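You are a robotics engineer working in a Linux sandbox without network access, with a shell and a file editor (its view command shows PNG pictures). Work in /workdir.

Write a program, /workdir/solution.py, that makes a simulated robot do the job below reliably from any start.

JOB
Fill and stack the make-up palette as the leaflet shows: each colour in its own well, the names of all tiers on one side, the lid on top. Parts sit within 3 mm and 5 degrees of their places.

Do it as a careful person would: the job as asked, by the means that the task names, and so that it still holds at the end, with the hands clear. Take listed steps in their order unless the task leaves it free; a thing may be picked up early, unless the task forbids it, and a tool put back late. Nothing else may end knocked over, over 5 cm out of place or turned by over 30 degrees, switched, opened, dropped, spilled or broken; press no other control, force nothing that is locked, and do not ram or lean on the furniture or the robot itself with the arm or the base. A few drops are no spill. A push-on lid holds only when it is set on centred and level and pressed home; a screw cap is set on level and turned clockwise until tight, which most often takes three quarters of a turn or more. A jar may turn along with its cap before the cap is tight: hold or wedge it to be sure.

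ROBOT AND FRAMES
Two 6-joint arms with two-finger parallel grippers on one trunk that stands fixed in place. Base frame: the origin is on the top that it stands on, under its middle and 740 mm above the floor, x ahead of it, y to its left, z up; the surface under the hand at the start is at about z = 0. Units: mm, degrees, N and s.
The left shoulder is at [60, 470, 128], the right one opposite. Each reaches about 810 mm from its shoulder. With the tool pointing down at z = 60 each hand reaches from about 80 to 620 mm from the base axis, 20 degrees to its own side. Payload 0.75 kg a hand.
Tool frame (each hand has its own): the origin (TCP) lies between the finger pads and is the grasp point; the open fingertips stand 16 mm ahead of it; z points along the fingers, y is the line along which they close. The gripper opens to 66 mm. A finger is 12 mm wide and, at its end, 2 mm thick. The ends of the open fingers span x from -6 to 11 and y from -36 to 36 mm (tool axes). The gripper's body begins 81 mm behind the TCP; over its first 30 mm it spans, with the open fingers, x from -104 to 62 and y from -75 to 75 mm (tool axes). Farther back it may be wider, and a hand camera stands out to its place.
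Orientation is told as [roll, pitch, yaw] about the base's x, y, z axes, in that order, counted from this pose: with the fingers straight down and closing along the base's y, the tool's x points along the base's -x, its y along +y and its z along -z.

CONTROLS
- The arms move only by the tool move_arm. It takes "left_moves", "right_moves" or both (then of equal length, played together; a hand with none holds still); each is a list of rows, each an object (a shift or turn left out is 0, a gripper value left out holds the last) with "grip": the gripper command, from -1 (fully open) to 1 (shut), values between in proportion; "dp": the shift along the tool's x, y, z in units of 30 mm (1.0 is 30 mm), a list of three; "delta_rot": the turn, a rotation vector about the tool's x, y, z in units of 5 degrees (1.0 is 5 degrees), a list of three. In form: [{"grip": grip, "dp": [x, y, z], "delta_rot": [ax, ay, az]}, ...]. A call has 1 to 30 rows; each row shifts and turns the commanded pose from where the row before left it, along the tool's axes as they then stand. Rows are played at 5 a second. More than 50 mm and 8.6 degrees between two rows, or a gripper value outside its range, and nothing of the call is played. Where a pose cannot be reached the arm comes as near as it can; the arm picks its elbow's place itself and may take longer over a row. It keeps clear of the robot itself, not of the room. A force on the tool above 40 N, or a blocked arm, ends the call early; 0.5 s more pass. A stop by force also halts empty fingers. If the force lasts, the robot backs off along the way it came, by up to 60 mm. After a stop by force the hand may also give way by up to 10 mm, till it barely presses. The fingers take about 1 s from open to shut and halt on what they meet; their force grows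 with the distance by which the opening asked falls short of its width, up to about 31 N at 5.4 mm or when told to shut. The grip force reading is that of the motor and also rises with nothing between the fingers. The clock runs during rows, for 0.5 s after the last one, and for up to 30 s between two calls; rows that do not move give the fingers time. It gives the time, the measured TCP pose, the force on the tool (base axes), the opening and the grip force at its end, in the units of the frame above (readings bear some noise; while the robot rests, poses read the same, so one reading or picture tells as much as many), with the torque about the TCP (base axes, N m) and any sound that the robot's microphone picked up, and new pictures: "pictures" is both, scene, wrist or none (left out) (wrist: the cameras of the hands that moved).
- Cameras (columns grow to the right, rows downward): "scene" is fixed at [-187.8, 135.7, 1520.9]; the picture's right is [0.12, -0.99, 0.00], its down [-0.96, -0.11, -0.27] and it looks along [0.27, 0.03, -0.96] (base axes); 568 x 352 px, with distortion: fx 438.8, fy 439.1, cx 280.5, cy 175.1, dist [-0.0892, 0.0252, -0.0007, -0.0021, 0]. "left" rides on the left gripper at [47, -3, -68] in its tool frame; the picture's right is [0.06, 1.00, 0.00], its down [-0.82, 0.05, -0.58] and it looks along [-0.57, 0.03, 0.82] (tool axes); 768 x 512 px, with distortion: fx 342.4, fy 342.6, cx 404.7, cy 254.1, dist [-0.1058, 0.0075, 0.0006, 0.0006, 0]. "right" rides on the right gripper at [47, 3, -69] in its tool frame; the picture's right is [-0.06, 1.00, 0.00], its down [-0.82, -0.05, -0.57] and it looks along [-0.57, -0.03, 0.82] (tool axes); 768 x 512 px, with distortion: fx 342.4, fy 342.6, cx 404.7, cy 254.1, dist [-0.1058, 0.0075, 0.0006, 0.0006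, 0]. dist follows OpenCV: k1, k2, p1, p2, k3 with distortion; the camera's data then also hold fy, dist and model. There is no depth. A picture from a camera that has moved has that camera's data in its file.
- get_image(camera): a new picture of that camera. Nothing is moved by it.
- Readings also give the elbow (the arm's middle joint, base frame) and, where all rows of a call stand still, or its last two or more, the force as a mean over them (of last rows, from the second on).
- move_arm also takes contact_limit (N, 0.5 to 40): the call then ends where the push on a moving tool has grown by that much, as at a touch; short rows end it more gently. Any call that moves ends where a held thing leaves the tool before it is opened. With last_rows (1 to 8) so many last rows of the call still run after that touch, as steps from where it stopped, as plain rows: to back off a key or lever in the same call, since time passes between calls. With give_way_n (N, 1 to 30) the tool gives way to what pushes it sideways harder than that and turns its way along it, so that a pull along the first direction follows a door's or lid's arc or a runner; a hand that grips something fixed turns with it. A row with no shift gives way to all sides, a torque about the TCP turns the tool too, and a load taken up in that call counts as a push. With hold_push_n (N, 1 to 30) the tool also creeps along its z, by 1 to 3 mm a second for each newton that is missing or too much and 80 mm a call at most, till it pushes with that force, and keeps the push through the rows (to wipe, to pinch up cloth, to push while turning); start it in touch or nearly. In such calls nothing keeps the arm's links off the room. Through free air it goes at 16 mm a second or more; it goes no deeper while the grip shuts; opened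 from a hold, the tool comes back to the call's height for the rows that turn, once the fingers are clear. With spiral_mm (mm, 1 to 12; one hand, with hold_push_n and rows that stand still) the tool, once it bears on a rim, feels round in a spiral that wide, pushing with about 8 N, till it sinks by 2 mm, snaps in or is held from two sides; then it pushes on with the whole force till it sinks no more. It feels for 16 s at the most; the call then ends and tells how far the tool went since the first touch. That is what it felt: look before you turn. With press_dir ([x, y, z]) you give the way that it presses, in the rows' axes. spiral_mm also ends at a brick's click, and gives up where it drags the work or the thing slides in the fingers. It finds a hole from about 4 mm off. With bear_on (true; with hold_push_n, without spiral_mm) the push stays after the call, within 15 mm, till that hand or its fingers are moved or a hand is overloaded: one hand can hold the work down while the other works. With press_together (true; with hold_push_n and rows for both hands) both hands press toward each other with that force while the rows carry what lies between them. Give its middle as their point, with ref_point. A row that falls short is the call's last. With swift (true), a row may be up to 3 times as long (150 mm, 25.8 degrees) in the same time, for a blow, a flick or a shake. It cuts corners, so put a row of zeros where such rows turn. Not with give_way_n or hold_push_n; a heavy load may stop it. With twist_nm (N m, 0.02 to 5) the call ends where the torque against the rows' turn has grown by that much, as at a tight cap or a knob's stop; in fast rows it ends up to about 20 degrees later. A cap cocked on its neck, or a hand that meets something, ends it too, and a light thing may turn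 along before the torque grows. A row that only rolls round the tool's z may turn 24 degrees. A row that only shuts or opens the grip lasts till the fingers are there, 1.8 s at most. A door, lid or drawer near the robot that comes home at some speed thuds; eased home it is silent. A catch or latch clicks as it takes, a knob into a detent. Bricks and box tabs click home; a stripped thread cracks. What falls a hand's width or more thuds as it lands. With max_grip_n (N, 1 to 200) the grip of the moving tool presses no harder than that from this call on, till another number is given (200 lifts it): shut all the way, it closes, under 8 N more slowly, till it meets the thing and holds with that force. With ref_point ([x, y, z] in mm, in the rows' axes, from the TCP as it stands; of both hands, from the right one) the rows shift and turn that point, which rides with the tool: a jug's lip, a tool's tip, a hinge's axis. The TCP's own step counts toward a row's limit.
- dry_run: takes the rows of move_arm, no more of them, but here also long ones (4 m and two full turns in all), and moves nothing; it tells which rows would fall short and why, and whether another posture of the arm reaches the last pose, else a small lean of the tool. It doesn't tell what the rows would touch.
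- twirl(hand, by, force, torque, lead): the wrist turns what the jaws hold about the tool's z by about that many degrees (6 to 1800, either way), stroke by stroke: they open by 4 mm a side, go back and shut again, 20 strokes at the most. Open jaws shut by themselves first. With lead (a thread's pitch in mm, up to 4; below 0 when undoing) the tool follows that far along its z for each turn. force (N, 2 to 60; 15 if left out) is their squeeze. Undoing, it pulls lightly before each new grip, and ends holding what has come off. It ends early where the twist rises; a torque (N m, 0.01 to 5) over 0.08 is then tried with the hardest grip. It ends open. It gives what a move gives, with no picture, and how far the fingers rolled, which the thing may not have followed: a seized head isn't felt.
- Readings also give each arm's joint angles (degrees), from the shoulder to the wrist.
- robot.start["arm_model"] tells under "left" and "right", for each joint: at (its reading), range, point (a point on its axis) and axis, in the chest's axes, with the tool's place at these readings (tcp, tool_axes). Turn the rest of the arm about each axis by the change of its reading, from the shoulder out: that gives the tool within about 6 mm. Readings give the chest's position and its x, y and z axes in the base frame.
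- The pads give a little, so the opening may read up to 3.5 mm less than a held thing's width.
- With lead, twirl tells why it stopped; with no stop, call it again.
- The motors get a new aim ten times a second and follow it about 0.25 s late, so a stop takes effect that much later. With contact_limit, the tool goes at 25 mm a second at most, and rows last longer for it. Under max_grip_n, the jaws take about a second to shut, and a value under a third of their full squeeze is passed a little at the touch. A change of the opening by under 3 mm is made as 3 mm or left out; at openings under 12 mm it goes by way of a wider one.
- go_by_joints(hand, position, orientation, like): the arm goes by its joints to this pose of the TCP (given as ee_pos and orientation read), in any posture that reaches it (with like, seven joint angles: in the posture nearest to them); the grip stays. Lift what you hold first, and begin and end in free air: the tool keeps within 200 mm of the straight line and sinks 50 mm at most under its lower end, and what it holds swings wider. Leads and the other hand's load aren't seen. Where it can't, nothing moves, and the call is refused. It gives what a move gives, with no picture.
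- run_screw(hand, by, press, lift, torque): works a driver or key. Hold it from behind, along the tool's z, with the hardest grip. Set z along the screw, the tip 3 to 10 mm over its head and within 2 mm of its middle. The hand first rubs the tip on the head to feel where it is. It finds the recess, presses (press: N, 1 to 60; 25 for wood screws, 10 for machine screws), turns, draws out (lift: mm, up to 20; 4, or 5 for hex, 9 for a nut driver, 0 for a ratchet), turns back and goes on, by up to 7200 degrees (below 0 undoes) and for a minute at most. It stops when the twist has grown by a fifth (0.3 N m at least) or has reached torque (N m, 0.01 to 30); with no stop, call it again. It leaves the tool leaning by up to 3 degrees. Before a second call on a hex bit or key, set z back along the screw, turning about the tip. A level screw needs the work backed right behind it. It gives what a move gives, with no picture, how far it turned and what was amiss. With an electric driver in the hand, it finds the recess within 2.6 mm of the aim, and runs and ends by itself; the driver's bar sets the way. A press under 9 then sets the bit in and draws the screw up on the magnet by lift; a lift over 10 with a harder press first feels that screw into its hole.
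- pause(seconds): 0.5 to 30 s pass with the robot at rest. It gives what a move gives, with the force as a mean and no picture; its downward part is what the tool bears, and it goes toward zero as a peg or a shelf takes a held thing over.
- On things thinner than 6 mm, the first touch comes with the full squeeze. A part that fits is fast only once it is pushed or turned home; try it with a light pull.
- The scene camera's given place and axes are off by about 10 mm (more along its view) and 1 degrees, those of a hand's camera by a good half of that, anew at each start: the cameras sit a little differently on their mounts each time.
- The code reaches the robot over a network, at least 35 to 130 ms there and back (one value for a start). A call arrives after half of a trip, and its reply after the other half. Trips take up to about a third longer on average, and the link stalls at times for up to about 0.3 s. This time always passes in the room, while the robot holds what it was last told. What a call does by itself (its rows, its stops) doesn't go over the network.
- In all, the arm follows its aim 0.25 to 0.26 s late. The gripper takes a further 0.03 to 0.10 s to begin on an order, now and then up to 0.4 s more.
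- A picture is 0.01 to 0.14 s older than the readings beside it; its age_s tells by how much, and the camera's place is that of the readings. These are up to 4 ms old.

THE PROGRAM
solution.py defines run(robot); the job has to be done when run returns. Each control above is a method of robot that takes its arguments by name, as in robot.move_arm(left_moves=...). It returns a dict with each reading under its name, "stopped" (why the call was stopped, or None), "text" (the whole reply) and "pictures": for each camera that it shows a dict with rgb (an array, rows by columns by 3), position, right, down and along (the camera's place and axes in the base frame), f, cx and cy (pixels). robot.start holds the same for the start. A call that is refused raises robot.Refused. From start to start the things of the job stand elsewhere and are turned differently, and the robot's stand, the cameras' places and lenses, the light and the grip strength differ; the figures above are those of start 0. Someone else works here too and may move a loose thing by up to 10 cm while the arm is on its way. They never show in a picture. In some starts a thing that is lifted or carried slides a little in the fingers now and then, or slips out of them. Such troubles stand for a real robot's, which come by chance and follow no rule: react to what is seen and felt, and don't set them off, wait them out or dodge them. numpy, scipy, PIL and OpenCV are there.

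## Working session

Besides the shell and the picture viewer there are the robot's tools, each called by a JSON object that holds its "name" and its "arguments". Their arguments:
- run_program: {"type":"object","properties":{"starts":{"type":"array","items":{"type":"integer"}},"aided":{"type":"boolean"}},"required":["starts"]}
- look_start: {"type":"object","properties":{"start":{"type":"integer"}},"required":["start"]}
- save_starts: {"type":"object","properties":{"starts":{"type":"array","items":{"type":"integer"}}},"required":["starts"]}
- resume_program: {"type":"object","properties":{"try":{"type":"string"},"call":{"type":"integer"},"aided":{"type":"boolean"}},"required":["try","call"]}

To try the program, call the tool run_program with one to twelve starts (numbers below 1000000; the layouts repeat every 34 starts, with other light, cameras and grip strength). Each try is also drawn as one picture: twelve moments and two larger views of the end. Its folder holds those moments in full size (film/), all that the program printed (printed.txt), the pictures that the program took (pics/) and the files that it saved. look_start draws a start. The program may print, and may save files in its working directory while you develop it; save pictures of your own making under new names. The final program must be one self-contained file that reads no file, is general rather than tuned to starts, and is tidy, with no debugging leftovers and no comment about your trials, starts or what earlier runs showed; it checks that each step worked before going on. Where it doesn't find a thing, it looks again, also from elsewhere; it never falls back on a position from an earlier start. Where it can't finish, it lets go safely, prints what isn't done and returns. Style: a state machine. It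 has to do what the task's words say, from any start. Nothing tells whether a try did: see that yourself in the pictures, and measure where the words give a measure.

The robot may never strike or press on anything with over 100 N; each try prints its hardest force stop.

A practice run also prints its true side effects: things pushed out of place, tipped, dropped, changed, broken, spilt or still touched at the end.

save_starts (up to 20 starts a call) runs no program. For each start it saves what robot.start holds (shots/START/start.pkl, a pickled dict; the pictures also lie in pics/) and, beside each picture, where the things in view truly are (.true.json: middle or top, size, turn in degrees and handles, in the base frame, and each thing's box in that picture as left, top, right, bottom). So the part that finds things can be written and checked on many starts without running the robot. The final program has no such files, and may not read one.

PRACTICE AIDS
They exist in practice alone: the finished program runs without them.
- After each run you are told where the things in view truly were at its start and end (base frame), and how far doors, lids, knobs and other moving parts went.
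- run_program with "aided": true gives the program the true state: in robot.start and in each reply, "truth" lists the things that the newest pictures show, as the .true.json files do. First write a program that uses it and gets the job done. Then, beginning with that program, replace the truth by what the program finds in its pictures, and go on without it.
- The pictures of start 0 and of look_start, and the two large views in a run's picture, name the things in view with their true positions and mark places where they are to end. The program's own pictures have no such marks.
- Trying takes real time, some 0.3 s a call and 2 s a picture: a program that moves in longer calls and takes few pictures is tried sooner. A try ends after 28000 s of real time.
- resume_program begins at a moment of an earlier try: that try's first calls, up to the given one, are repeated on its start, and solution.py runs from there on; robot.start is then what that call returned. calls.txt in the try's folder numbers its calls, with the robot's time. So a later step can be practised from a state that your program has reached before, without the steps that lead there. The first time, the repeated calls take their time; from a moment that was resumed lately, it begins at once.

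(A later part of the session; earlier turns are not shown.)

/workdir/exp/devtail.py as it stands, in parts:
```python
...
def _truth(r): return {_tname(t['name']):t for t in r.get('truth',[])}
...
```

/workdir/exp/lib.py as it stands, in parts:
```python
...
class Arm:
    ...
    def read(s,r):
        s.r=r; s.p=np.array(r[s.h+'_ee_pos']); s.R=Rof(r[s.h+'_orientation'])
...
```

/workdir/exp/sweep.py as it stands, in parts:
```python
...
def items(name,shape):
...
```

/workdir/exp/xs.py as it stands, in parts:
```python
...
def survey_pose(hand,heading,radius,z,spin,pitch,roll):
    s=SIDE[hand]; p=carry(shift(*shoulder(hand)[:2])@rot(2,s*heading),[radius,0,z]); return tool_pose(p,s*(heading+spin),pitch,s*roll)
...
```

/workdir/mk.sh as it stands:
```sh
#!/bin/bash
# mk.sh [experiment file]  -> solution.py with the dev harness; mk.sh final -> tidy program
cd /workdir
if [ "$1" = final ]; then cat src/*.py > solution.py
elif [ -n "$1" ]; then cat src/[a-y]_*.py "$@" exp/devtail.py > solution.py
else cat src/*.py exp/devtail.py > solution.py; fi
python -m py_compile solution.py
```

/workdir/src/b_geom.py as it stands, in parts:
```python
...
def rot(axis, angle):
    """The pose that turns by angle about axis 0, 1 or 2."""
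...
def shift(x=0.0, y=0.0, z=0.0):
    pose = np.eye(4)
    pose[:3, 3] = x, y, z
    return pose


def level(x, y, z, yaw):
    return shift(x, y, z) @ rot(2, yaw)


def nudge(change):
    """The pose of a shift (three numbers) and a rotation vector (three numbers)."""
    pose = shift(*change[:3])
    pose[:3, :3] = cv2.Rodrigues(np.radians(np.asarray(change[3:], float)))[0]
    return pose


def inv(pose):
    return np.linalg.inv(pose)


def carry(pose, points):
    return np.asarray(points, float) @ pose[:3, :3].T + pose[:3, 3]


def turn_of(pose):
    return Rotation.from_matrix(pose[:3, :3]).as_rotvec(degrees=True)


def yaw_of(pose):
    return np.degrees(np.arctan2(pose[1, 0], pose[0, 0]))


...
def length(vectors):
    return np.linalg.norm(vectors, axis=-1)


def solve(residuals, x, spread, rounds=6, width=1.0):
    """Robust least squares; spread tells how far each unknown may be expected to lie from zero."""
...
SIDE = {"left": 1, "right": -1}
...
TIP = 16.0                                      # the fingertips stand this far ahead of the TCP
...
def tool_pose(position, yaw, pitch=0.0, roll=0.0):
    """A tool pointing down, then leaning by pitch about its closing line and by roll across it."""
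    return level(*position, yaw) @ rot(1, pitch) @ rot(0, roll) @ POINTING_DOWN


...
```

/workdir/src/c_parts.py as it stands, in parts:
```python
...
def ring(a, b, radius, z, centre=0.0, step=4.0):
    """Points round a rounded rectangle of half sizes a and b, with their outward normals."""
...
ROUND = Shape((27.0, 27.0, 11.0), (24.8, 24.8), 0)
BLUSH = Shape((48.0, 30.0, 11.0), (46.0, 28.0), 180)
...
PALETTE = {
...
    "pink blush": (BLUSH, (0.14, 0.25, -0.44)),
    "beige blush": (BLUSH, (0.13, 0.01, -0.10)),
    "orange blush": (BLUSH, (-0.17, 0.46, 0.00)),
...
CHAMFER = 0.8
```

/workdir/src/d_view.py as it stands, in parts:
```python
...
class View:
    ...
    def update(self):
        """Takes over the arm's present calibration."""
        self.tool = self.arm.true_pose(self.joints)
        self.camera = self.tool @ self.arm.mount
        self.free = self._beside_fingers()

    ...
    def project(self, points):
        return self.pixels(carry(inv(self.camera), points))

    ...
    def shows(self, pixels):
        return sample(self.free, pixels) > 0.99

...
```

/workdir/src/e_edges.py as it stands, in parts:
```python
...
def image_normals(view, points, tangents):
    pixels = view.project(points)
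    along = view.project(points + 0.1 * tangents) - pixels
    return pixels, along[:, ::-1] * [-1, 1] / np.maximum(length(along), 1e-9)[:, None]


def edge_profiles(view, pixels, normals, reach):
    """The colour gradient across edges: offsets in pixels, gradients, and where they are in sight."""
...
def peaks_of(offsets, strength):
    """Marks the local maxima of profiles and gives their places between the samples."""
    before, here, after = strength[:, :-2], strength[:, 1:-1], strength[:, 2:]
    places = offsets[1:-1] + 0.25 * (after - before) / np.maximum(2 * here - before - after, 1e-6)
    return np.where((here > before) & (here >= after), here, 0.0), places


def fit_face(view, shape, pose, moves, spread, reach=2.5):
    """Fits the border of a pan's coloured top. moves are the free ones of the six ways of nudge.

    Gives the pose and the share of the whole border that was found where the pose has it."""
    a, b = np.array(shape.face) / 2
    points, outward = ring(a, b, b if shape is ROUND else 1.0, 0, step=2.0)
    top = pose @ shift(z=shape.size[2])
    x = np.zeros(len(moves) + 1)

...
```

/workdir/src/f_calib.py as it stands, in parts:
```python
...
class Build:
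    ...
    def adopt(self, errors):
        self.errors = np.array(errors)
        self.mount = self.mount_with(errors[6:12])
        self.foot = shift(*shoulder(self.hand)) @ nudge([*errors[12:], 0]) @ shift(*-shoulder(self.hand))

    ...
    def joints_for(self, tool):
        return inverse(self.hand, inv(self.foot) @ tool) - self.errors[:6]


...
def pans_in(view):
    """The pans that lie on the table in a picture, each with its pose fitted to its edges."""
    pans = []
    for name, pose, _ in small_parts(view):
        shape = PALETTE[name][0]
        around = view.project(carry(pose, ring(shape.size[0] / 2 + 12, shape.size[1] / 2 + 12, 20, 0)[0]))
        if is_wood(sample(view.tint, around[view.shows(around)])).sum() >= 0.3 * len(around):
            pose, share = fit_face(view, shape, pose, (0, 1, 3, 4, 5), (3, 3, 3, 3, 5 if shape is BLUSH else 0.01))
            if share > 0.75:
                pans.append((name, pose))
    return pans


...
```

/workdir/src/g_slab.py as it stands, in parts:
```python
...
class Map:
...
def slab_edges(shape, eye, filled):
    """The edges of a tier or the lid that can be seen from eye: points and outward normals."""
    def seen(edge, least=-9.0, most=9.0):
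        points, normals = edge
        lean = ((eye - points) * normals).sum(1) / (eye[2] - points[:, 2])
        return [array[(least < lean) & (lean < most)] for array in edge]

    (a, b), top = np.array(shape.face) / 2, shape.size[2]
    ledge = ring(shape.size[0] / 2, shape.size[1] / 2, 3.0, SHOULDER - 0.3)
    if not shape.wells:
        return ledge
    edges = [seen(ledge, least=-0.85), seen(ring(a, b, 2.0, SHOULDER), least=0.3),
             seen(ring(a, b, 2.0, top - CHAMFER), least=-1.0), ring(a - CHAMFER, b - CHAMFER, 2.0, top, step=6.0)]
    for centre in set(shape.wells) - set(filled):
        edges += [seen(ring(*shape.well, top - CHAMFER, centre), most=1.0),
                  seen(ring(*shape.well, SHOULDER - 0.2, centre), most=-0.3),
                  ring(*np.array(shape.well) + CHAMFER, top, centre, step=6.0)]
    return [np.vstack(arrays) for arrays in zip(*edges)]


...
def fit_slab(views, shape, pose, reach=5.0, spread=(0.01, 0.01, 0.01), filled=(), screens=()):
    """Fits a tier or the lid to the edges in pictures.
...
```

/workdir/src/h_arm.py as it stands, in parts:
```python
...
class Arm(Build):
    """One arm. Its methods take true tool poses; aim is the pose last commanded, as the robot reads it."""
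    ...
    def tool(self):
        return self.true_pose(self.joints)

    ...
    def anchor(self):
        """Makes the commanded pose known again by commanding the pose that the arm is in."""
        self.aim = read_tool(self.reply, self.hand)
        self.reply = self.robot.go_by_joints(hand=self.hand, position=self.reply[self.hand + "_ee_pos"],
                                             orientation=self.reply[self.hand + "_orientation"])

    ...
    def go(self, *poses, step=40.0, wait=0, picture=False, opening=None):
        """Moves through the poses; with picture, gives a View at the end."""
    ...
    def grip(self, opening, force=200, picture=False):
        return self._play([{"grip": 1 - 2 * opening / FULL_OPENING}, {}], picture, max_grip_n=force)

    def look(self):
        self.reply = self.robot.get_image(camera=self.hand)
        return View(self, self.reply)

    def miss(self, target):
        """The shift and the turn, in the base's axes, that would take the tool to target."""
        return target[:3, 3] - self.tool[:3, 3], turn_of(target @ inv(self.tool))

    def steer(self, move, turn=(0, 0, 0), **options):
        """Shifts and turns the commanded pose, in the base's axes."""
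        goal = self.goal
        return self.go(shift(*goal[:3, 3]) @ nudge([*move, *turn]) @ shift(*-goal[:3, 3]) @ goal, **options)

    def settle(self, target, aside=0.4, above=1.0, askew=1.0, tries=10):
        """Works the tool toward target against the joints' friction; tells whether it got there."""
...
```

```bash
cd /workdir; python - <<'E'
s=open('src/e_edges.py').read()
a=s.index("def fit_face")
s=s[:a]+'''def fit_face(views, shape, pose, spread, reach=2.5):
    """Fits the border of a pan's coloured top; spread is the doubt in the six ways of nudge.

    Gives the pose and the share of the whole border that was found where the pose has it."""
    a, b = np.array(shape.face) / 2
    points, outward = ring(a, b, b if shape is ROUND else 1.0, 0, step=2.0)
    top = pose @ shift(z=shape.size[2])
    tangents = np.cross([0, 0, 1], outward) @ top[:3, :3].T
    x = np.zeros(7)

    def border(x):
        return carry(top @ nudge(x[:6]), points + x[6] * outward)

    def misfit(x):
        return np.concatenate([((view.project(border(x)) - edges) * normals).sum(1)[good] / 0.5
                               for view, edges, normals, good in found])

    for window in (reach, reach / 2, 1.0):
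        found = []
        for view in views:
            scale = view.focal[0] / length(top[:3, 3] - view.camera[:3, 3])
            pixels, normals = image_normals(view, border(x), tangents)
            offsets, gradients, shown = edge_profiles(view, pixels, normals, np.ceil(window * scale + 1.5))
            strength, places = peaks_of(offsets, length(gradients))
            strength *= shown[:, 1:-1]
            clear = strength > np.maximum(0.22, 0.35 * strength.max(1, keepdims=True))
            edges = pixels + places[np.arange(len(points)), clear.argmax(1)][:, None] * normals
            found.append((view, edges, normals, clear.any(1) & view.shows(pixels)))
        if len(misfit(x)) < 8:
            return pose, 0.0
        x = solve(misfit, x, [*spread, 0.3], width=1.5)
    fit_face.grow = x[-1]
    return top @ nudge(x[:6]) @ shift(z=-shape.size[2]), (np.abs(misfit(x)) < 2).sum() / len(points) / len(views)

'''
open('src/e_edges.py','w').write(s)
s=open('src/f_calib.py').read()
s=s.replace("fit_face(view, shape, pose, (0, 1, 3, 4, 5), (3, 3, 3, 3, 5 if shape is BLUSH else 0.01))","fit_face([view], shape, pose, (3, 3, 0.01, 3, 3, 5))")
open('src/f_calib.py','w').write(s)
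s=open('src/g_slab.py').read()
s=s.replace('''    if not shape.wells:
        return ledge
    edges = [seen(ledge, least=-0.85), seen(ring(a, b, 2.0, SHOULDER), least=0.3),
             seen(ring(a, b, 2.0, top - CHAMFER), least=-1.0), ring(a - CHAMFER, b - CHAMFER, 2.0, top, step=6.0)]
''','''    edges = [seen(ledge, least=-0.85 if shape.wells else -9.0),
             seen(ring(shape.size[0] / 2, shape.size[1] / 2, 3.0, 0.3, step=6.0), least=0.15)]
    if shape.wells:
        edges += [seen(ring(a, b, 2.0, SHOULDER), least=0.3), seen(ring(a, b, 2.0, top - CHAMFER), least=-1.0),
                  ring(a - CHAMFER, b - CHAMFER, 2.0, top, step=6.0)]
''')
open('src/g_slab.py','w').write(s)
E
cat > exp/xc.py <<'E'
CAL={2:{'left':[1.38,0.02,0.4,-5.57,-0.75,-2.12,-2.72,8.47,7.67,-0.05,0.06,0.08,2.01,1.44,1.62,-0.23,-0.15],'right':[0.74,0.14,-0.33,-3.19,0.9,-0.12,5.68,-2.36,-13.96,-0.18,-0.18,0.17,-1.95,-1.23,-0.6,-0.27,-0.12]}}
def quick(robot,k=2,off=(1,-4)):
    arms={h:Arm(robot,h) for h in SIDE}
    for h,a in arms.items(): a.adopt(np.array(CAL[k][h])); a.anchor(); a.go(survey_pose(h,10,260,260,0,0,0))
    def true(n):
        t=TRUTH[n]; return level(t['centre'][0]+off[0],t['centre'][1]+off[1],t['foot_top_z'][0],t['yaw'])
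    TRUTH.update(_truth(robot.start))
    return arms,true
TRUTH={}
def tr(a,*names):
    TRUTH.update(_truth(a.reply)); return [(n,TRUTH[n]['centre'],TRUTH[n]['yaw'],TRUTH[n]['tilt'],TRUTH[n]['foot_top_z']) for n in names]
def six(T): return np.r_[T[:3,3],turn_of(T)]
def best_yaw(a,P,G,yaws): return max((P@rot(2,y)@G for y in yaws),key=lambda T:-abs(a.joints_for(T)[5]))
def up(T,dz): return shift(z=dz)@T
E
cat > exp/x2.py <<'E'
def pick(a,name,P,yaw,tipz=5.0):
    sh=PALETTE[name][0]; G=tool_pose([0,0,tipz+TIP],yaw)@shift(-3.5); at=lambda P:shift(*P[:2,3],z0)@G; z0=P[2,3]
    v1=a.go(up(at(P),55),picture=True,opening=sh.size[1]+18)
    P,q=fit_face([v1],sh,P,(3,3,.01,3,3,5),reach=4); P=level(*P[:2,3],z0,yaw_of(P))
    a.go(up(at(P),12)); n0=REC.n; ok=a.settle(at(P),aside=0.8,above=0.7,askew=2); v2=a.look()
    P2,q2=fit_face([v1,v2],sh,P,(2,2,1,.01,.01,3)); print(' pick q',q,q2,'iters',REC.n-n0,'miss',*a.miss(at(P)),'2view',P2[:3,3]-P[:3,3],'grow',fit_face.grow)
    v3=a.grip(0,force=12,picture=True); P3,q3=fit_face([v3],sh,P2,(2,2,.01,.01,.01,3),reach=3); H=inv(v3.tool)@P3
    print(' closed',a.opening,a.reply[a.hand+'_grasp_force'],'q',q3,'moved',six(inv(v3.tool)@P3)[:3]-six(inv(v3.tool)@P2)[:3],'H',H[:3,3],'grow',fit_face.grow,'call',REC.n)
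    a.go(up(a.tool,50)); return H
def place(a,name,H,T,tname,well,yaw,off,filled=()):
    sh=PALETTE[name][0]; ts=PALETTE[tname][0]
    def target(T):
        seat=T@shift(well,0,SHOULDER); R=tool_pose([0,0,0],yaw); return shift(*(seat[:3,3]+carry(R,[*off,0])-carry(R,H[:3,3])))@R
    a.go(up(target(T),50),up(target(T),16))
    for hover in (10,6):
        a.settle(up(target(T),hover),aside=1 if hover>6 else .4,above=1,askew=1.5); v=a.look()
        T,q,d=fit_slab([v],ts,T,reach=4,spread=(.7,.01,.01),screens=[(sh,v.tool@H)],filled=filled)
        Pn,qq=fit_face([v],sh,v.tool@H,(1,1,.01,3,3,3)); print(' hover',hover,'T',T[:3,3],yaw_of(T).round(2),q.round(2),d[:3],'held',six(inv(v.tool@H)@Pn),qq,'grow',round(fit_face.grow,2),'call',REC.n)
    n0=REC.n; a.settle(up(target(T),5.5),aside=.3,askew=1.5); print(' settle',REC.n-n0,a.miss(target(T))[0]); zs=[]
    for i in range(8):
        m,_=a.miss(target(T)); a.steer([*m[:2]*0.7,-2]); zs.append(a.miss(target(T))[0])
        if zs[-1][2]>-0.7 or (len(zs)>2 and zs[-1][2]-zs[-3][2]<0.6): break
    print(' down',*zs,'F',a.reply[a.hand+'_contact_force'])
    v=a.look(); Pn,qq=fit_face([v],sh,v.tool@H,(1,1,.01,3,3,3)); print(' held',six(inv(v.tool@H)@Pn),tr(a,name))
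    a.grip(sh.size[1]+8); v=a.go(up(a.tool,35),picture=True); T2,q,d=fit_slab([v],ts,T,reach=3,spread=(.7,.01,.01),filled=(well,*filled),screens=[(sh,T@shift(well,0,SHOULDER))])
    Pn,qq=fit_face([v],sh,T2@shift(well,0,SHOULDER),(2,2,.01,5,5,3),reach=3)
    print(' RESULT off',off,tr(a,name),'tier moved',six(inv(T)@T2)[[0,1,5]],'seen',six(inv(T2@shift(well,0,SHOULDER))@Pn),qq,'call',REC.n)
    return T2,Pn
def run(robot):
    arms,true=quick(robot); a=arms['left']; a.go(tool_pose([300,200,200],0),picture=True); tr(a)
    T=true('teal tier'); name='cream pan'; P=true(name)
    for k,off in enumerate([(0,0),(1,0),(-1,0),(0,1),(1.7,0),(-1.7,0),(0,1.7),(2.5,0),(0,2.5)]):
        print('trial',off); H=pick(a,name,P,0); T,P=place(a,name,H,T,'teal tier',EYES.wells[(k*2)%5],0,off)
        P=level(*P[:2,3],TRUTH[name]['centre'][2]-5.5,0)
E
./mk.sh exp/xs.py exp/xc.py exp/x2.py
```

```text
(no output)
```

{"name": "run_program", "arguments": {"starts": [2], "aided": true}}

```text
start 2: the program ran to its end; ended at 22 s after 18 calls; force stops 0; side effects: none; picture: runs/010_start2/film.png
truly, at the start (base frame, mm): palette base middle [353.0, 26.0, 11.0], turned 88.0 degrees; pink blush pan middle [520.0, 47.0, 5.0], turned -70.0 degrees; beige blush pan middle [497.0, 189.0, 5.0], turned -72.0 degrees; orange blush pan middle [517.0, 378.0, 5.0], turned 25.0 degrees; pink palette tier middle [202.0, 276.0, 11.0], turned -25.0 degrees; cream eyeshadow pan middle [279.0, 116.0, 6.0], turned 38.0 degrees; yellow eyeshadow pan middle [613.0, -223.0, 6.0], turned -86.0 degrees; orange eyeshadow pan middle [422.0, 258.0, 6.0], turned 84.0 degrees; red eyeshadow pan middle [196.0, -17.0, 6.0], turned 63.0 degrees; brown eyeshadow pan middle [424.0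, 210.0, 6.0], turned 170.0 degrees; teal palette tier middle [355.0, 310.0, 11.0], turned -90.0 degrees; silver eyeshadow pan middle [505.0, -136.0, 6.0], turned 39.0 degrees; green eyeshadow pan middle [430.0, -14.0, 6.0], turned 38.0 degrees; blue eyeshadow pan middle [477.0, 122.0, 6.0], turned 6.0 degrees; purple eyeshadow pan middle [481.0, 274.0, 6.0], turned -33.0 degrees; black eyeshadow pan middle [489.0, -48.0, 6.0], turned 62.0 degrees
truly, at the end (base frame, mm): palette base middle [353.0, 26.0, 11.0], turned 88.0 degrees; pink blush pan middle [520.0, 47.0, 5.0], turned -70.0 degrees; beige blush pan middle [497.0, 189.0, 5.0], turned -72.0 degrees; orange blush pan middle [517.0, 378.0, 5.0], turned 25.0 degrees; pink palette tier middle [202.0, 276.0, 11.0], turned -25.0 degrees; cream eyeshadow pan middle [279.0, 116.0, 6.0], turned 38.0 degrees; yellow eyeshadow pan middle [613.0, -223.0, 6.0], turned -86.0 degrees; orange eyeshadow pan middle [422.0, 258.0, 6.0], turned 84.0 degrees; red eyeshadow pan middle [196.0, -17.0, 6.0], turned 63.0 degrees; brown eyeshadow pan middle [424.0, 210.0, 6.0], turned 170.0 degrees; teal palette tier middle [355.0, 310.0, 11.0], turned -90.0 degrees; silver eyeshadow pan middle [505.0, -136.0, 6.0], turned 39.0 degrees; green eyeshadow pan middle [430.0, -14.0, 6.0], turned 38.0 degrees; blue eyeshadow pan middle [477.0, 122.0, 6.0], turned 6.0 degrees; purple eyeshadow pan middle [481.0, 274.0, 6.0], turned -33.0 degrees; black eyeshadow pan middle [489.0, -48.0, 6.0], turned 62.0 degrees
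P,0); T,P=place(a,name,H,T,'teal tier',EYES.wells[(k*2)%5],0,off)
                          ~~~~^^^^^^^^^^^^
  File "solution.py", line 794, in pick
    a.go(up(at(P),12)); n0=REC.n; ok=a.settle(at(P),aside=0.8,above=0.7,askew=2); v2=a.look()
                                                                                     ~~~~~~^^
  File "solution.py", line 728, in look
    return View(self, self.reply)
  File "solution.py", line 219, in __init__
    self.arm, self.opening = arm, reply[arm.hand + "_width"]
                                  ~~~~~^^^^^^^^^^^^^^^^^^^^^
KeyError: 'left_width'

calls 18 real 15
ion.py", line 728, in look
    return View(self, self.reply)
  File "solution.py", line 219, in __init__
    self.arm, self.opening = arm, reply[arm.hand + "_width"]
                                  ~~~~~^^^^^^^^^^^^^^^^^^^^^
KeyError: 'left_width'
```

```bash
cd /workdir; cat runs/010_start2/out.txt | cut -c1-260 | head -90
```

```text
trial (0, 0)
Traceback (most recent call last):
  File "solution.py", line 848, in run
    try: _run(rec)
         ~~~~^^^^^
  File "solution.py", line 822, in run
    print('trial',off); H=pick(a,name,P,0); T,P=place(a,name,H,T,'teal tier',EYES.wells[(k*2)%5],0,off)
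                          ~~~~^^^^^^^^^^^^
  File "solution.py", line 794, in pick
    a.go(up(at(P),12)); n0=REC.n; ok=a.settle(at(P),aside=0.8,above=0.7,askew=2); v2=a.look()
                                                                                     ~~~~~~^^
  File "solution.py", line 728, in look
    return View(self, self.reply)
  File "solution.py", line 219, in __init__
    self.arm, self.opening = arm, reply[arm.hand + "_width"]
                                  ~~~~~^^^^^^^^^^^^^^^^^^^^^
KeyError: 'left_width'
```

```bash
cd /workdir; ls; wc -l src/*.py exp/*.py; cat mk.sh; cat src/a_head.py src/b_geom.py src/c_parts.py
```

```text
__pycache__
common.py
exp
mk.sh
pics
runs
shots
solution.py
src
start0
truecams.pkl
v
   12 src/a_head.py
  122 src/b_geom.py
   63 src/c_parts.py
  138 src/d_view.py
   60 src/e_edges.py
  110 src/f_calib.py
  127 src/g_slab.py
  115 src/h_arm.py
   25 exp/base.py
   40 exp/calib.py
   44 exp/calib2.py
   24 exp/colours.py
   27 exp/devtail.py
   59 exp/fing.py
   21 exp/fing2.py
   21 exp/geom.py
   24 exp/kin.py
   31 exp/lib.py
   61 exp/pans.py
   10 exp/plt.py
   13 exp/rect.py
    8 exp/settle_eval.py
   73 exp/sweep.py
   12 exp/t1.py
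   34 exp/t10.py
   14 exp/t11.py
   17 exp/t12.py
   34 exp/t13.py
   24 exp/t2.py
   33 exp/t3.py
   37 exp/t4.py
   21 exp/t5.py
   18 exp/t6.py
   12 exp/t7.py
   10 exp/t8.py
   22 exp/t9.py
   28 exp/truecam.py
   28 exp/x1.py
   34 exp/x2.py
   14 exp/xc.py
   28 exp/xs.py
 1648 total
#!/bin/bash
# mk.sh [experiment file]  -> solution.py with the dev harness; mk.sh final -> tidy program
cd /workdir
if [ "$1" = final ]; then cat src/*.py > solution.py
elif [ -n "$1" ]; then cat src/[a-y]_*.py "$@" exp/devtail.py > solution.py
else cat src/*.py exp/devtail.py > solution.py; fi
python -m py_compile solution.py
"""Fill and stack the make-up palette with two arms and their wrist cameras.

Lengths are in mm and angles in degrees. A pose is a 4x4 matrix. A part's own frame has its
origin in the middle of its underside, z up and x along its length; a tier's name is on its -y side.
"""
import itertools
from dataclasses import dataclass

import cv2
import numpy as np
from scipy.spatial.transform import Rotation


# ---------------------------------------------------------------------------------------- geometry

def rot(axis, angle):
    """The pose that turns by angle about axis 0, 1 or 2."""
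    c, s = np.cos(np.radians(angle)), np.sin(np.radians(angle))
    i, j = (axis + 1) % 3, (axis + 2) % 3
    pose = np.eye(4)
    pose[i, i], pose[i, j], pose[j, i], pose[j, j] = c, -s, s, c
    return pose


def shift(x=0.0, y=0.0, z=0.0):
    pose = np.eye(4)
    pose[:3, 3] = x, y, z
    return pose


def level(x, y, z, yaw):
    return shift(x, y, z) @ rot(2, yaw)


def nudge(change):
    """The pose of a shift (three numbers) and a rotation vector (three numbers)."""
    pose = shift(*change[:3])
    pose[:3, :3] = cv2.Rodrigues(np.radians(np.asarray(change[3:], float)))[0]
    return pose


def inv(pose):
    return np.linalg.inv(pose)


def carry(pose, points):
    return np.asarray(points, float) @ pose[:3, :3].T + pose[:3, 3]


def turn_of(pose):
    return Rotation.from_matrix(pose[:3, :3]).as_rotvec(degrees=True)


def yaw_of(pose):
    return np.degrees(np.arctan2(pose[1, 0], pose[0, 0]))


def tilt_of(pose):
    return np.degrees(np.arccos(min(abs(pose[2, 2]), 1.0)))


def wrap(angle, period=360.0):
    return (angle + period / 2) % period - period / 2


def length(vectors):
    return np.linalg.norm(vectors, axis=-1)


def solve(residuals, x, spread, rounds=6, width=1.0):
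    """Robust least squares; spread tells how far each unknown may be expected to lie from zero."""
    x, spread = np.array(x, float), np.asarray(spread, float)
    for _ in range(rounds):
        r = residuals(x)
        slopes = np.array([(residuals(x + d) - r) / 1e-3 for d in np.eye(len(x)) * 1e-3])
        weighted = slopes / (1 + (r / width) ** 2)
        step = np.linalg.solve(weighted @ slopes.T + np.diag(spread ** -2), weighted @ r + x / spread ** 2)
        x -= step
        if np.abs(step).max() < 0.005:
            break
    return x


# -------------------------------------------------------------------------------------- kinematics

SIDE = {"left": 1, "right": -1}
UPPER_ARM, FOREARM, HAND = (60.0, 0.0, 300.0), 300.0, 199.7
TIP = 16.0                                      # the fingertips stand this far ahead of the TCP
FULL_OPENING = 66.0
POINTING_DOWN = np.diag([-1.0, 1.0, -1.0, 1.0])


def shoulder(hand):
    return np.array([60.0, 470.0 * SIDE[hand], 128.1])


def forward(hand, joints):
    """The tool's pose for the joints: heading, shoulder, elbow, roll, pitch and spin."""
    return (shift(*shoulder(hand)) @ rot(2, joints[0]) @ rot(1, joints[1]) @ shift(*UPPER_ARM)
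            @ rot(1, joints[2]) @ shift(z=FOREARM)
            @ rot(2, joints[3]) @ rot(1, joints[4]) @ rot(2, joints[5]) @ shift(z=HAND))


def inverse(hand, tool):
    """The joints for a tool pose; a pose out of reach gives a stretched elbow."""
    wrist = tool[:3, 3] - HAND * tool[:3, 2] - shoulder(hand)
    reach, upper = length(wrist), length(UPPER_ARM)
    crank = np.arctan2(UPPER_ARM[0], UPPER_ARM[2])
    bend = np.arccos(np.clip((reach ** 2 - upper ** 2 - FOREARM ** 2) / (2 * upper * FOREARM), -1, 1))
    lift = np.arccos(np.clip((reach ** 2 + upper ** 2 - FOREARM ** 2) / (2 * upper * reach), -1, 1))
    arm = np.degrees([np.arctan2(wrist[1], wrist[0]),
                      np.arctan2(length(wrist[:2]), wrist[2]) - lift - crank, bend + crank])
    rest = (rot(2, arm[0]) @ rot(1, arm[1] + arm[2])).T @ tool
    return np.r_[arm, np.degrees([np.arctan2(rest[1, 2], rest[0, 2]), np.arccos(np.clip(rest[2, 2], -1, 1)),
                                  np.arctan2(rest[2, 1], -rest[2, 0])])]


def tool_pose(position, yaw, pitch=0.0, roll=0.0):
    """A tool pointing down, then leaning by pitch about its closing line and by roll across it."""
    return level(*position, yaw) @ rot(1, pitch) @ rot(0, roll) @ POINTING_DOWN


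def read_tool(reply, hand):
    pose = shift(*reply[hand + "_ee_pos"])
    pose[:3, :3] = Rotation.from_euler("xyz", reply[hand + "_orientation"], degrees=True).as_matrix()
    return pose @ POINTING_DOWN


def read_camera(picture):
    pose = shift(*picture["position"])
    axes = np.transpose([picture["right"], picture["down"], picture["along"]])
    pose[:3, :3] = Rotation.from_matrix(axes).as_matrix()
    return pose


# ------------------------------------------------------------------------------------------- parts

def ring(a, b, radius, z, centre=0.0, step=4.0):
    """Points round a rounded rectangle of half sizes a and b, with their outward normals."""
    points, normals = [], []
    for k in range(4):
        along, out = (b, a) if k % 2 == 0 else (a, b)
        quarter = rot(2, 90 * k)
        for t in np.linspace(-1, 1, 2 * int(np.ceil((along - radius) / step)) + 1)[1::2]:
            points.append(carry(quarter, [out, t * (along - radius), z]))
            normals.append(quarter[:3, 0])
        for t in np.linspace(0, 90, 2 * int(1.6 * radius / step) + 1)[1::2]:
            normals.append((quarter @ rot(2, t))[:3, 0])
            points.append(carry(quarter, [out - radius, along - radius, z]) + radius * normals[-1])
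    return np.array(points) + [centre, 0, 0], np.array(normals)


@dataclass
class Shape:
    size: tuple                 # length, width, height
    face: tuple                 # length and width of the coloured top face
    symmetry: float             # the turn after which it looks the same; 0 for a round thing
    wells: tuple = ()           # middles of its wells along x
    well: tuple = ()            # half length, half width and corner radius of a well's mouth


ROUND = Shape((27.0, 27.0, 11.0), (24.8, 24.8), 0)
BLUSH = Shape((48.0, 30.0, 11.0), (46.0, 28.0), 180)
APPLICATOR = Shape((78.0, 11.0, 10.0), (48.0, 10.0), 180)
BASE = Shape((200.0, 54.0, 21.0), (194.0, 48.0), 180, (-60.0, 0.0, 60.0), (24.5, 15.5, 1.5))
EYES = Shape((200.0, 54.0, 21.0), (194.0, 48.0), 180, (-73.0, -36.5, 0.0, 36.5, 73.0), (14.0, 14.0, 14.0))
TOOLS = Shape((200.0, 54.0, 21.0), (194.0, 48.0), 180, (-47.0, 47.0), (40.6, 6.6, 1.5))
LID = Shape((200.0, 54.0, 17.0), (200.0, 54.0), 180)

# Colours are logarithms relative to the table: brightness, red over green, green over blue.
# The glossy parts range from one colour in the shade to another in glare.
PALETTE = {
    "base": (BASE, ((-1.5, -0.16, -0.37), (-0.4, -0.17, -0.35))),
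    "pink blush": (BLUSH, (0.14, 0.25, -0.44)),
    "beige blush": (BLUSH, (0.13, 0.01, -0.10)),
    "orange blush": (BLUSH, (-0.17, 0.46, 0.00)),
    "pink tier": (EYES, ((-0.2, 0.13, -0.26), (0.3, -0.02, -0.27))),
    "cream pan": (ROUND, (0.35, -0.14, -0.19)),
    "yellow pan": (ROUND, (-0.13, 0.01, 0.81)),
    "orange pan": (ROUND, (-0.28, 0.42, 0.44)),
    "red pan": (ROUND, (-0.61, 0.98, -0.42)),
    "brown pan": (ROUND, (-0.68, 0.17, -0.09)),
    "teal tier": (EYES, ((-0.25, -0.49, -0.29), (0.2, -0.41, -0.29))),
    "silver pan": (ROUND, (0.08, -0.17, -0.34)),
    "green pan": (ROUND, (-0.35, -0.78, 0.26)),
    "blue pan": (ROUND, (-0.26, -0.66, -0.89)),
    "purple pan": (ROUND, (-0.21, 0.35, -1.04)),
    "black pan": (ROUND, (-0.93, -0.16, -0.34)),
    "white tier": (TOOLS, ((0.2, -0.14, -0.24), (0.5, -0.2, -0.29))),
    "first applicator": (APPLICATOR, (-1.0, -0.15, -0.33)),
    "second applicator": (APPLICATOR, (-1.0, -0.15, -0.33)),
    "lid": (LID, ((-0.4, 0.28, -0.85), (0.13, 0.0, -0.53))),
}

SHOULDER = 17.0                                 # height of a tier's ledge and of its wells' floors
CHAMFER = 0.8
```

```bash
cd /workdir; cat src/d_view.py src/e_edges.py src/h_arm.py
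```

```text
# ---------------------------------------------------------------------------------------- pictures

# The outline of the +y finger as the hand's camera sees it, with the gripper shut (tool frame).
FINGER_EDGE = np.array([[18.1, 22.3, -32.1], [8.7, 0.25, 16.6], [-1.3, -0.15, 15.65], [-18.75, 4.75, -32.1]])


def sample(image, pixels):
    """An image's values at pixels of any array shape."""
    count = pixels.size // 2
    flat = np.zeros((count // 256 + 1, 256, 2), np.float32)
    flat.reshape(-1, 2)[:count] = np.clip(pixels.reshape(-1, 2), -50, 2000)
    values = cv2.remap(image, flat, None, cv2.INTER_LINEAR).reshape((-1,) + image.shape[2:])
    return values[:count].reshape(pixels.shape[:-1] + image.shape[2:])


class View:
    """A picture of a hand's camera, with the joints as they were read."""

    def __init__(self, arm, reply):
        picture = reply["pictures"][arm.hand]
        self.arm, self.opening = arm, reply[arm.hand + "_width"]
        self.joints = inverse(arm.hand, read_tool(reply, arm.hand))
        self.focal = np.array([picture["f"], picture["fy"]])
        self.centre, self.bend = np.array([picture["cx"], picture["cy"]]), np.array(picture["dist"])
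        self.rgb = cv2.GaussianBlur(picture["rgb"].astype(np.float32), (0, 0), 0.7)
        logs = np.log(self.rgb + 4)
        tint = np.dstack([logs.mean(2), logs[..., 0] - logs[..., 1], logs[..., 1] - logs[..., 2]])
        wood = cv2.inRange(tint, (4.2, 0.08, 0.22), (5.6, 0.4, 0.6)) > 0
        self.tint = tint - (np.median(tint[wood], 0) if wood.mean() > 0.03 else np.float32([5.05, 0.22, 0.36]))
        self.update()

    def update(self):
        """Takes over the arm's present calibration."""
        self.tool = self.arm.true_pose(self.joints)
        self.camera = self.tool @ self.arm.mount
        self.free = self._beside_fingers()

    def pixels(self, seen):
        """Where points given in the camera's frame lie in the picture."""
        x = seen[..., :2] / np.maximum(seen[..., 2:], 1.0)
        r2 = np.minimum((x * x).sum(-1, keepdims=True), 3.5)
        k1, k2, p1, p2 = self.bend[:4]
        skew = 2 * x * (x @ [p2, p1])[..., None] + r2 * [p2, p1]
        return (x * (1 + k1 * r2 + k2 * r2 * r2) + skew) * self.focal + self.centre

    def project(self, points):
        return self.pixels(carry(inv(self.camera), points))

    def rays(self, pixels):
        """The directions of pixels in the camera's frame."""
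        rays = np.ones(np.shape(pixels)[:-1] + (3,))
        rays[..., :2] = (pixels - self.centre) / self.focal
        for _ in range(12):
            rays[..., :2] += 1.2 * (pixels - self.pixels(rays)) / self.focal
        return rays

    def on_plane(self, pixels, z):
        rays = self.rays(pixels) @ self.camera[:3, :3].T
        return self.camera[:3, 3] + rays * (z - self.camera[2, 3]) / np.minimum(rays[..., 2:], -0.05)

    def shows(self, pixels):
        return sample(self.free, pixels) > 0.99

    def finger_edges(self):
        return [(FINGER_EDGE + [0, self.opening / 2, 0]) * [1, side, 1] for side in (-1, 1)]

    def _beside_fingers(self):
        """1 where the picture shows the room, 0 where it shows the gripper."""
        free = np.ones(self.rgb.shape[:2], np.float32)
        for side, (root, tip, heel, foot) in zip((-1, 1), self.finger_edges()):
            hump = np.array([28.5, side * (self.opening / 2 + 14), -41.0])
            corners = [hump + [0, side * 30, 0], hump, root, tip, heel, foot + 0.5 * (foot - heel)]
            line = np.concatenate([np.linspace(a, b, 6) for a, b in zip(corners, corners[1:])])
            line = self.pixels(carry(inv(self.arm.mount), line))
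            rim = self.centre[0] + side * 600
            outline = np.int32(np.round([[rim, line[0, 1]], *line, [line[-1, 0], 900], [rim, 900]]))
            cv2.fillPoly(free, [outline], 0)
            cv2.polylines(free, [outline], True, 0, 7)
        free[:2], free[-2:], free[:, :2], free[:, -2:] = 0, 0, 0, 0
        return free


def colour_gap(tint, colour):
    """How unlike a colour the tints are; 1 is about as far as light and shade take them."""
    shade, glare = np.float32(colour).reshape(-1, 3)[[0, -1]]
    leeway = np.float32([0.4, 0.08, 0.11]) + np.float32([0, 0.17, 0.17]) * np.abs(shade + glare) / 2
    gap, span = (tint - shade) / leeway, (glare - shade) / leeway
    return length(gap - np.clip(gap @ span / (span @ span + 1e-6), 0, 1)[..., None] * span)


def small_parts(view):
    """Finds the pans in a picture as plain patches of the right size: (name, pose, colour gap)."""
    root = np.sqrt(view.rgb + 8)
    slope = np.sqrt((cv2.Sobel(root, -1, 1, 0) ** 2 + cv2.Sobel(root, -1, 0, 1) ** 2).sum(2)) / 8
    found = []
    for limit in (0.1, 0.16, 0.28, 0.5):
        plain = cv2.morphologyEx(np.uint8((slope < limit) & (view.free > 0)), cv2.MORPH_OPEN, np.ones((3, 3)))
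        count, labels, boxes, _ = cv2.connectedComponentsWithStats(plain, connectivity=4)
        for label in range(1, count):
            left, top, wide, high, area = boxes[label]
            if not 60 < area < 40000:
                continue
            window = np.s_[max(top - 4, 0):top + high + 4, max(left - 4, 0):left + wide + 4]
            patch = np.uint8(labels[window] == label)
            grown = cv2.dilate(patch, cv2.getStructuringElement(cv2.MORPH_ELLIPSE, (5, 5)))
            border = max(cv2.findContours(grown, cv2.RETR_EXTERNAL, cv2.CHAIN_APPROX_NONE)[0], key=len)[:, 0]
            border = border + np.array([window[1].start, window[0].start], float)
            shape, pose = outline_of(view, border)
            if shape and view.shows(border).mean() > 0.9:
                tint = np.median(view.tint[window][patch > 0], 0)
                gap, name = min((colour_gap(tint, colour), name) for name, (kind, colour) in PALETTE.items()
                                if kind is shape or kind is (EYES if shape is ROUND else BASE))
                if gap < 1.5 and PALETTE[name][0] is shape and all(length(pose[:2, 3] - p[:2, 3]) > 8 for _, p, _ in found):
                    found.append((name, pose, gap))
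    return found


def outline_of(view, border):
    """The kind of pan whose top has this border in the picture, and its pose; or two Nones."""
    points = view.on_plane(border, ROUND.size[2])
    if length(points - view.camera[:3, 3]).max() > min(560.0, 2.6 * view.camera[2, 3]):
        return None, None
    flat = np.float32(points[:, :2])
    middle, (long, short), yaw = cv2.minAreaRect(flat)
    if long < short:
        long, short, yaw = short, long, yaw + 90
    fill = cv2.contourArea(flat) / max(long * short, 1.0)
    if 19 < short and long < 31 and long < 1.25 * short and 0.72 < fill < 0.87:
        return ROUND, level(*middle, 0, 0)
    if 39 < long < 54 and 22 < short < 34 and fill > 0.85:
        return BLUSH, level(*middle, 0, yaw)
    return None, None


def is_wood(tint):
    return (np.abs(tint[..., 1] - 0.015) < 0.075) & (np.abs(tint[..., 2] - 0.01) < 0.13) & (np.abs(tint[..., 0] + 0.15) < 0.5)


# ------------------------------------------------------------------------------------------- edges

def image_normals(view, points, tangents):
    pixels = view.project(points)
    along = view.project(points + 0.1 * tangents) - pixels
    return pixels, along[:, ::-1] * [-1, 1] / np.maximum(length(along), 1e-9)[:, None]


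def edge_profiles(view, pixels, normals, reach):
    """The colour gradient across edges: offsets in pixels, gradients, and where they are in sight."""
    offsets = np.arange(-reach - 0.5, reach + 0.6, 0.5)
    line = pixels[:, None] + offsets[:, None] * normals[:, None]
    sideways = normals[:, None, ::-1] * [-1, 1]
    colours = sum(sample(view.rgb, line + k * sideways) for k in (-1.5, 0, 1.5)) / 3
    gradients = (colours[:, 2:] - colours[:, :-2]) / np.sqrt(colours.mean((1, 2), keepdims=True) + 20)
    return offsets[1:-1], gradients, view.shows(line[:, 1:-1])


def peaks_of(offsets, strength):
    """Marks the local maxima of profiles and gives their places between the samples."""
    before, here, after = strength[:, :-2], strength[:, 1:-1], strength[:, 2:]
    places = offsets[1:-1] + 0.25 * (after - before) / np.maximum(2 * here - before - after, 1e-6)
    return np.where((here > before) & (here >= after), here, 0.0), places


def fit_face(views, shape, pose, spread, reach=2.5):
    """Fits the border of a pan's coloured top; spread is the doubt in the six ways of nudge.

    Gives the pose and the share of the whole border that was found where the pose has it."""
    a, b = np.array(shape.face) / 2
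    points, outward = ring(a, b, b if shape is ROUND else 1.0, 0, step=2.0)
    top = pose @ shift(z=shape.size[2])
    tangents = np.cross([0, 0, 1], outward) @ top[:3, :3].T
    x = np.zeros(7)

    def border(x):
        return carry(top @ nudge(x[:6]), points + x[6] * outward)

    def misfit(x):
        return np.concatenate([((view.project(border(x)) - edges) * normals).sum(1)[good] / 0.5
                               for view, edges, normals, good in found])

    for window in (reach, reach / 2, 1.0):
        found = []
        for view in views:
            scale = view.focal[0] / length(top[:3, 3] - view.camera[:3, 3])
            pixels, normals = image_normals(view, border(x), tangents)
            offsets, gradients, shown = edge_profiles(view, pixels, normals, np.ceil(window * scale + 1.5))
            strength, places = peaks_of(offsets, length(gradients))
            strength *= shown[:, 1:-1]
            clear = strength > np.maximum(0.22, 0.35 * strength.max(1, keepdims=True))
            edges = pixels + places[np.arange(len(points)), clear.argmax(1)][:, None] * normals
            found.append((view, edges, normals, clear.any(1) & view.shows(pixels)))
        if len(misfit(x)) < 8:
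            return pose, 0.0
        x = solve(misfit, x, [*spread, 0.3], width=1.5)
    fit_face.grow = x[-1]
    return top @ nudge(x[:6]) @ shift(z=-shape.size[2]), (np.abs(misfit(x)) < 2).sum() / len(points) / len(views)


# -------------------------------------------------------------------------------------------- arms

JOINT_RANGE = np.array([(-165, 165), (-95, 68), (17, 168), (-120, 120), (14, 123), (-168, 168)], float)


class Blocked(Exception):
    """A move ended early."""


def in_range(joints):
    """The least distance of any joint from the end of its range."""
    return min((joints - JOINT_RANGE[:, 0]).min(), (JOINT_RANGE[:, 1] - joints).min())


def between(hand, start, end, step=40.0):
    """Tool poses on the way from start to end, such that the wrist does not wind past its stop."""
    def heading(point):
        return np.degrees(np.arctan2(*(point - shoulder(hand))[1::-1]))

    def describe(pose):
        yaw, pitch, roll = Rotation.from_matrix((pose @ POINTING_DOWN)[:3, :3]).as_euler("ZYX", degrees=True)
        return np.r_[pose[:3, 3], wrap(yaw - heading(pose[:3, 3])), pitch, roll]

    a, b = describe(start), describe(end)
    dense = a + np.linspace(0, 1, 201)[:, None] * (b - a)
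    for centre, keep_off in ((shoulder(hand)[:2], 190.0), (np.zeros(2), 190.0)):
        out = dense[:, :2] - centre
        least = np.linspace(min(length(out[0]), keep_off), min(length(out[-1]), keep_off), len(out))
        dense[:, :2] = centre + out * np.maximum(least / length(out), 1)[:, None]
    dense[:, 3] += np.unwrap([heading(row[:3]) for row in dense], period=360)
    change = np.diff(dense, axis=0)
    effort = np.r_[0, np.cumsum(np.maximum(length(change[:, :3]) / step, length(change[:, 3:]) / 7.5) + 1e-9)]
    marks = np.linspace(0, effort[-1], int(np.ceil(effort[-1])) + 1)[1:]
    rows = np.transpose([np.interp(marks, effort, column) for column in dense.T])
    return [tool_pose(row[:3], *row[3:]) for row in rows]


class Arm(Build):
    """One arm. Its methods take true tool poses; aim is the pose last commanded, as the robot reads it."""

    def __init__(self, robot, hand):
        super().__init__(hand, robot.start)
        self.robot, self.reply = robot, robot.start
        self.aim = read_tool(self.reply, hand)

    @property
    def joints(self):
        return inverse(self.hand, read_tool(self.reply, self.hand))

    @property
    def tool(self):
        return self.true_pose(self.joints)

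    @property
    def opening(self):
        return self.reply[self.hand + "_width"]

    @property
    def goal(self):
        return self.true_pose(inverse(self.hand, self.aim))

    def anchor(self):
        """Makes the commanded pose known again by commanding the pose that the arm is in."""
        self.aim = read_tool(self.reply, self.hand)
        self.reply = self.robot.go_by_joints(hand=self.hand, position=self.reply[self.hand + "_ee_pos"],
                                             orientation=self.reply[self.hand + "_orientation"])

    def _play(self, rows, picture=False, **options):
        for first in range(0, len(rows), 30):
            last = first + 30 >= len(rows)
            self.reply = self.robot.move_arm(**{self.hand + "_moves": rows[first:first + 30]}, **options,
                                             pictures="wrist" if picture and last else "none")
            if self.reply["stopped"]:
                self.aim = read_tool(self.reply, self.hand)
                raise Blocked(self.reply["stopped"])
        return View(self, self.reply) if picture else None

    def go(self, *poses, step=40.0, wait=0, picture=False, opening=None):
        """Moves through the poses; with picture, gives a View at the end."""
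        rows = []
        for pose in poses:
            for aim in between(self.hand, self.aim, forward(self.hand, self.joints_for(pose)), step):
                change = inv(self.aim) @ aim
                rows.append({"dp": (change[:3, 3] / 30).tolist(), "delta_rot": (turn_of(change) / 5).tolist()})
                self.aim = aim
        if opening is not None:
            rows[0]["grip"] = 1 - 2 * opening / FULL_OPENING
        return self._play(rows + [{}] * (wait + 2 * picture), picture)

    def grip(self, opening, force=200, picture=False):
        return self._play([{"grip": 1 - 2 * opening / FULL_OPENING}, {}], picture, max_grip_n=force)

    def look(self):
        self.reply = self.robot.get_image(camera=self.hand)
        return View(self, self.reply)

    def miss(self, target):
        """The shift and the turn, in the base's axes, that would take the tool to target."""
        return target[:3, 3] - self.tool[:3, 3], turn_of(target @ inv(self.tool))

    def steer(self, move, turn=(0, 0, 0), **options):
        """Shifts and turns the commanded pose, in the base's axes."""
        goal = self.goal
        return self.go(shift(*goal[:3, 3]) @ nudge([*move, *turn]) @ shift(*-goal[:3, 3]) @ goal, **options)

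    def settle(self, target, aside=0.4, above=1.0, askew=1.0, tries=10):
        """Works the tool toward target against the joints' friction; tells whether it got there."""
        for _ in range(tries):
            move, turn = self.miss(target)
            if length(move[:2]) < aside and -above < move[2] < 1.5 * above and length(turn) < askew:
                return True
            self.steer(move * [0.8, 0.8, 0.7], turn * 0.6 * (length(turn) > askew / 2))
        return False
```

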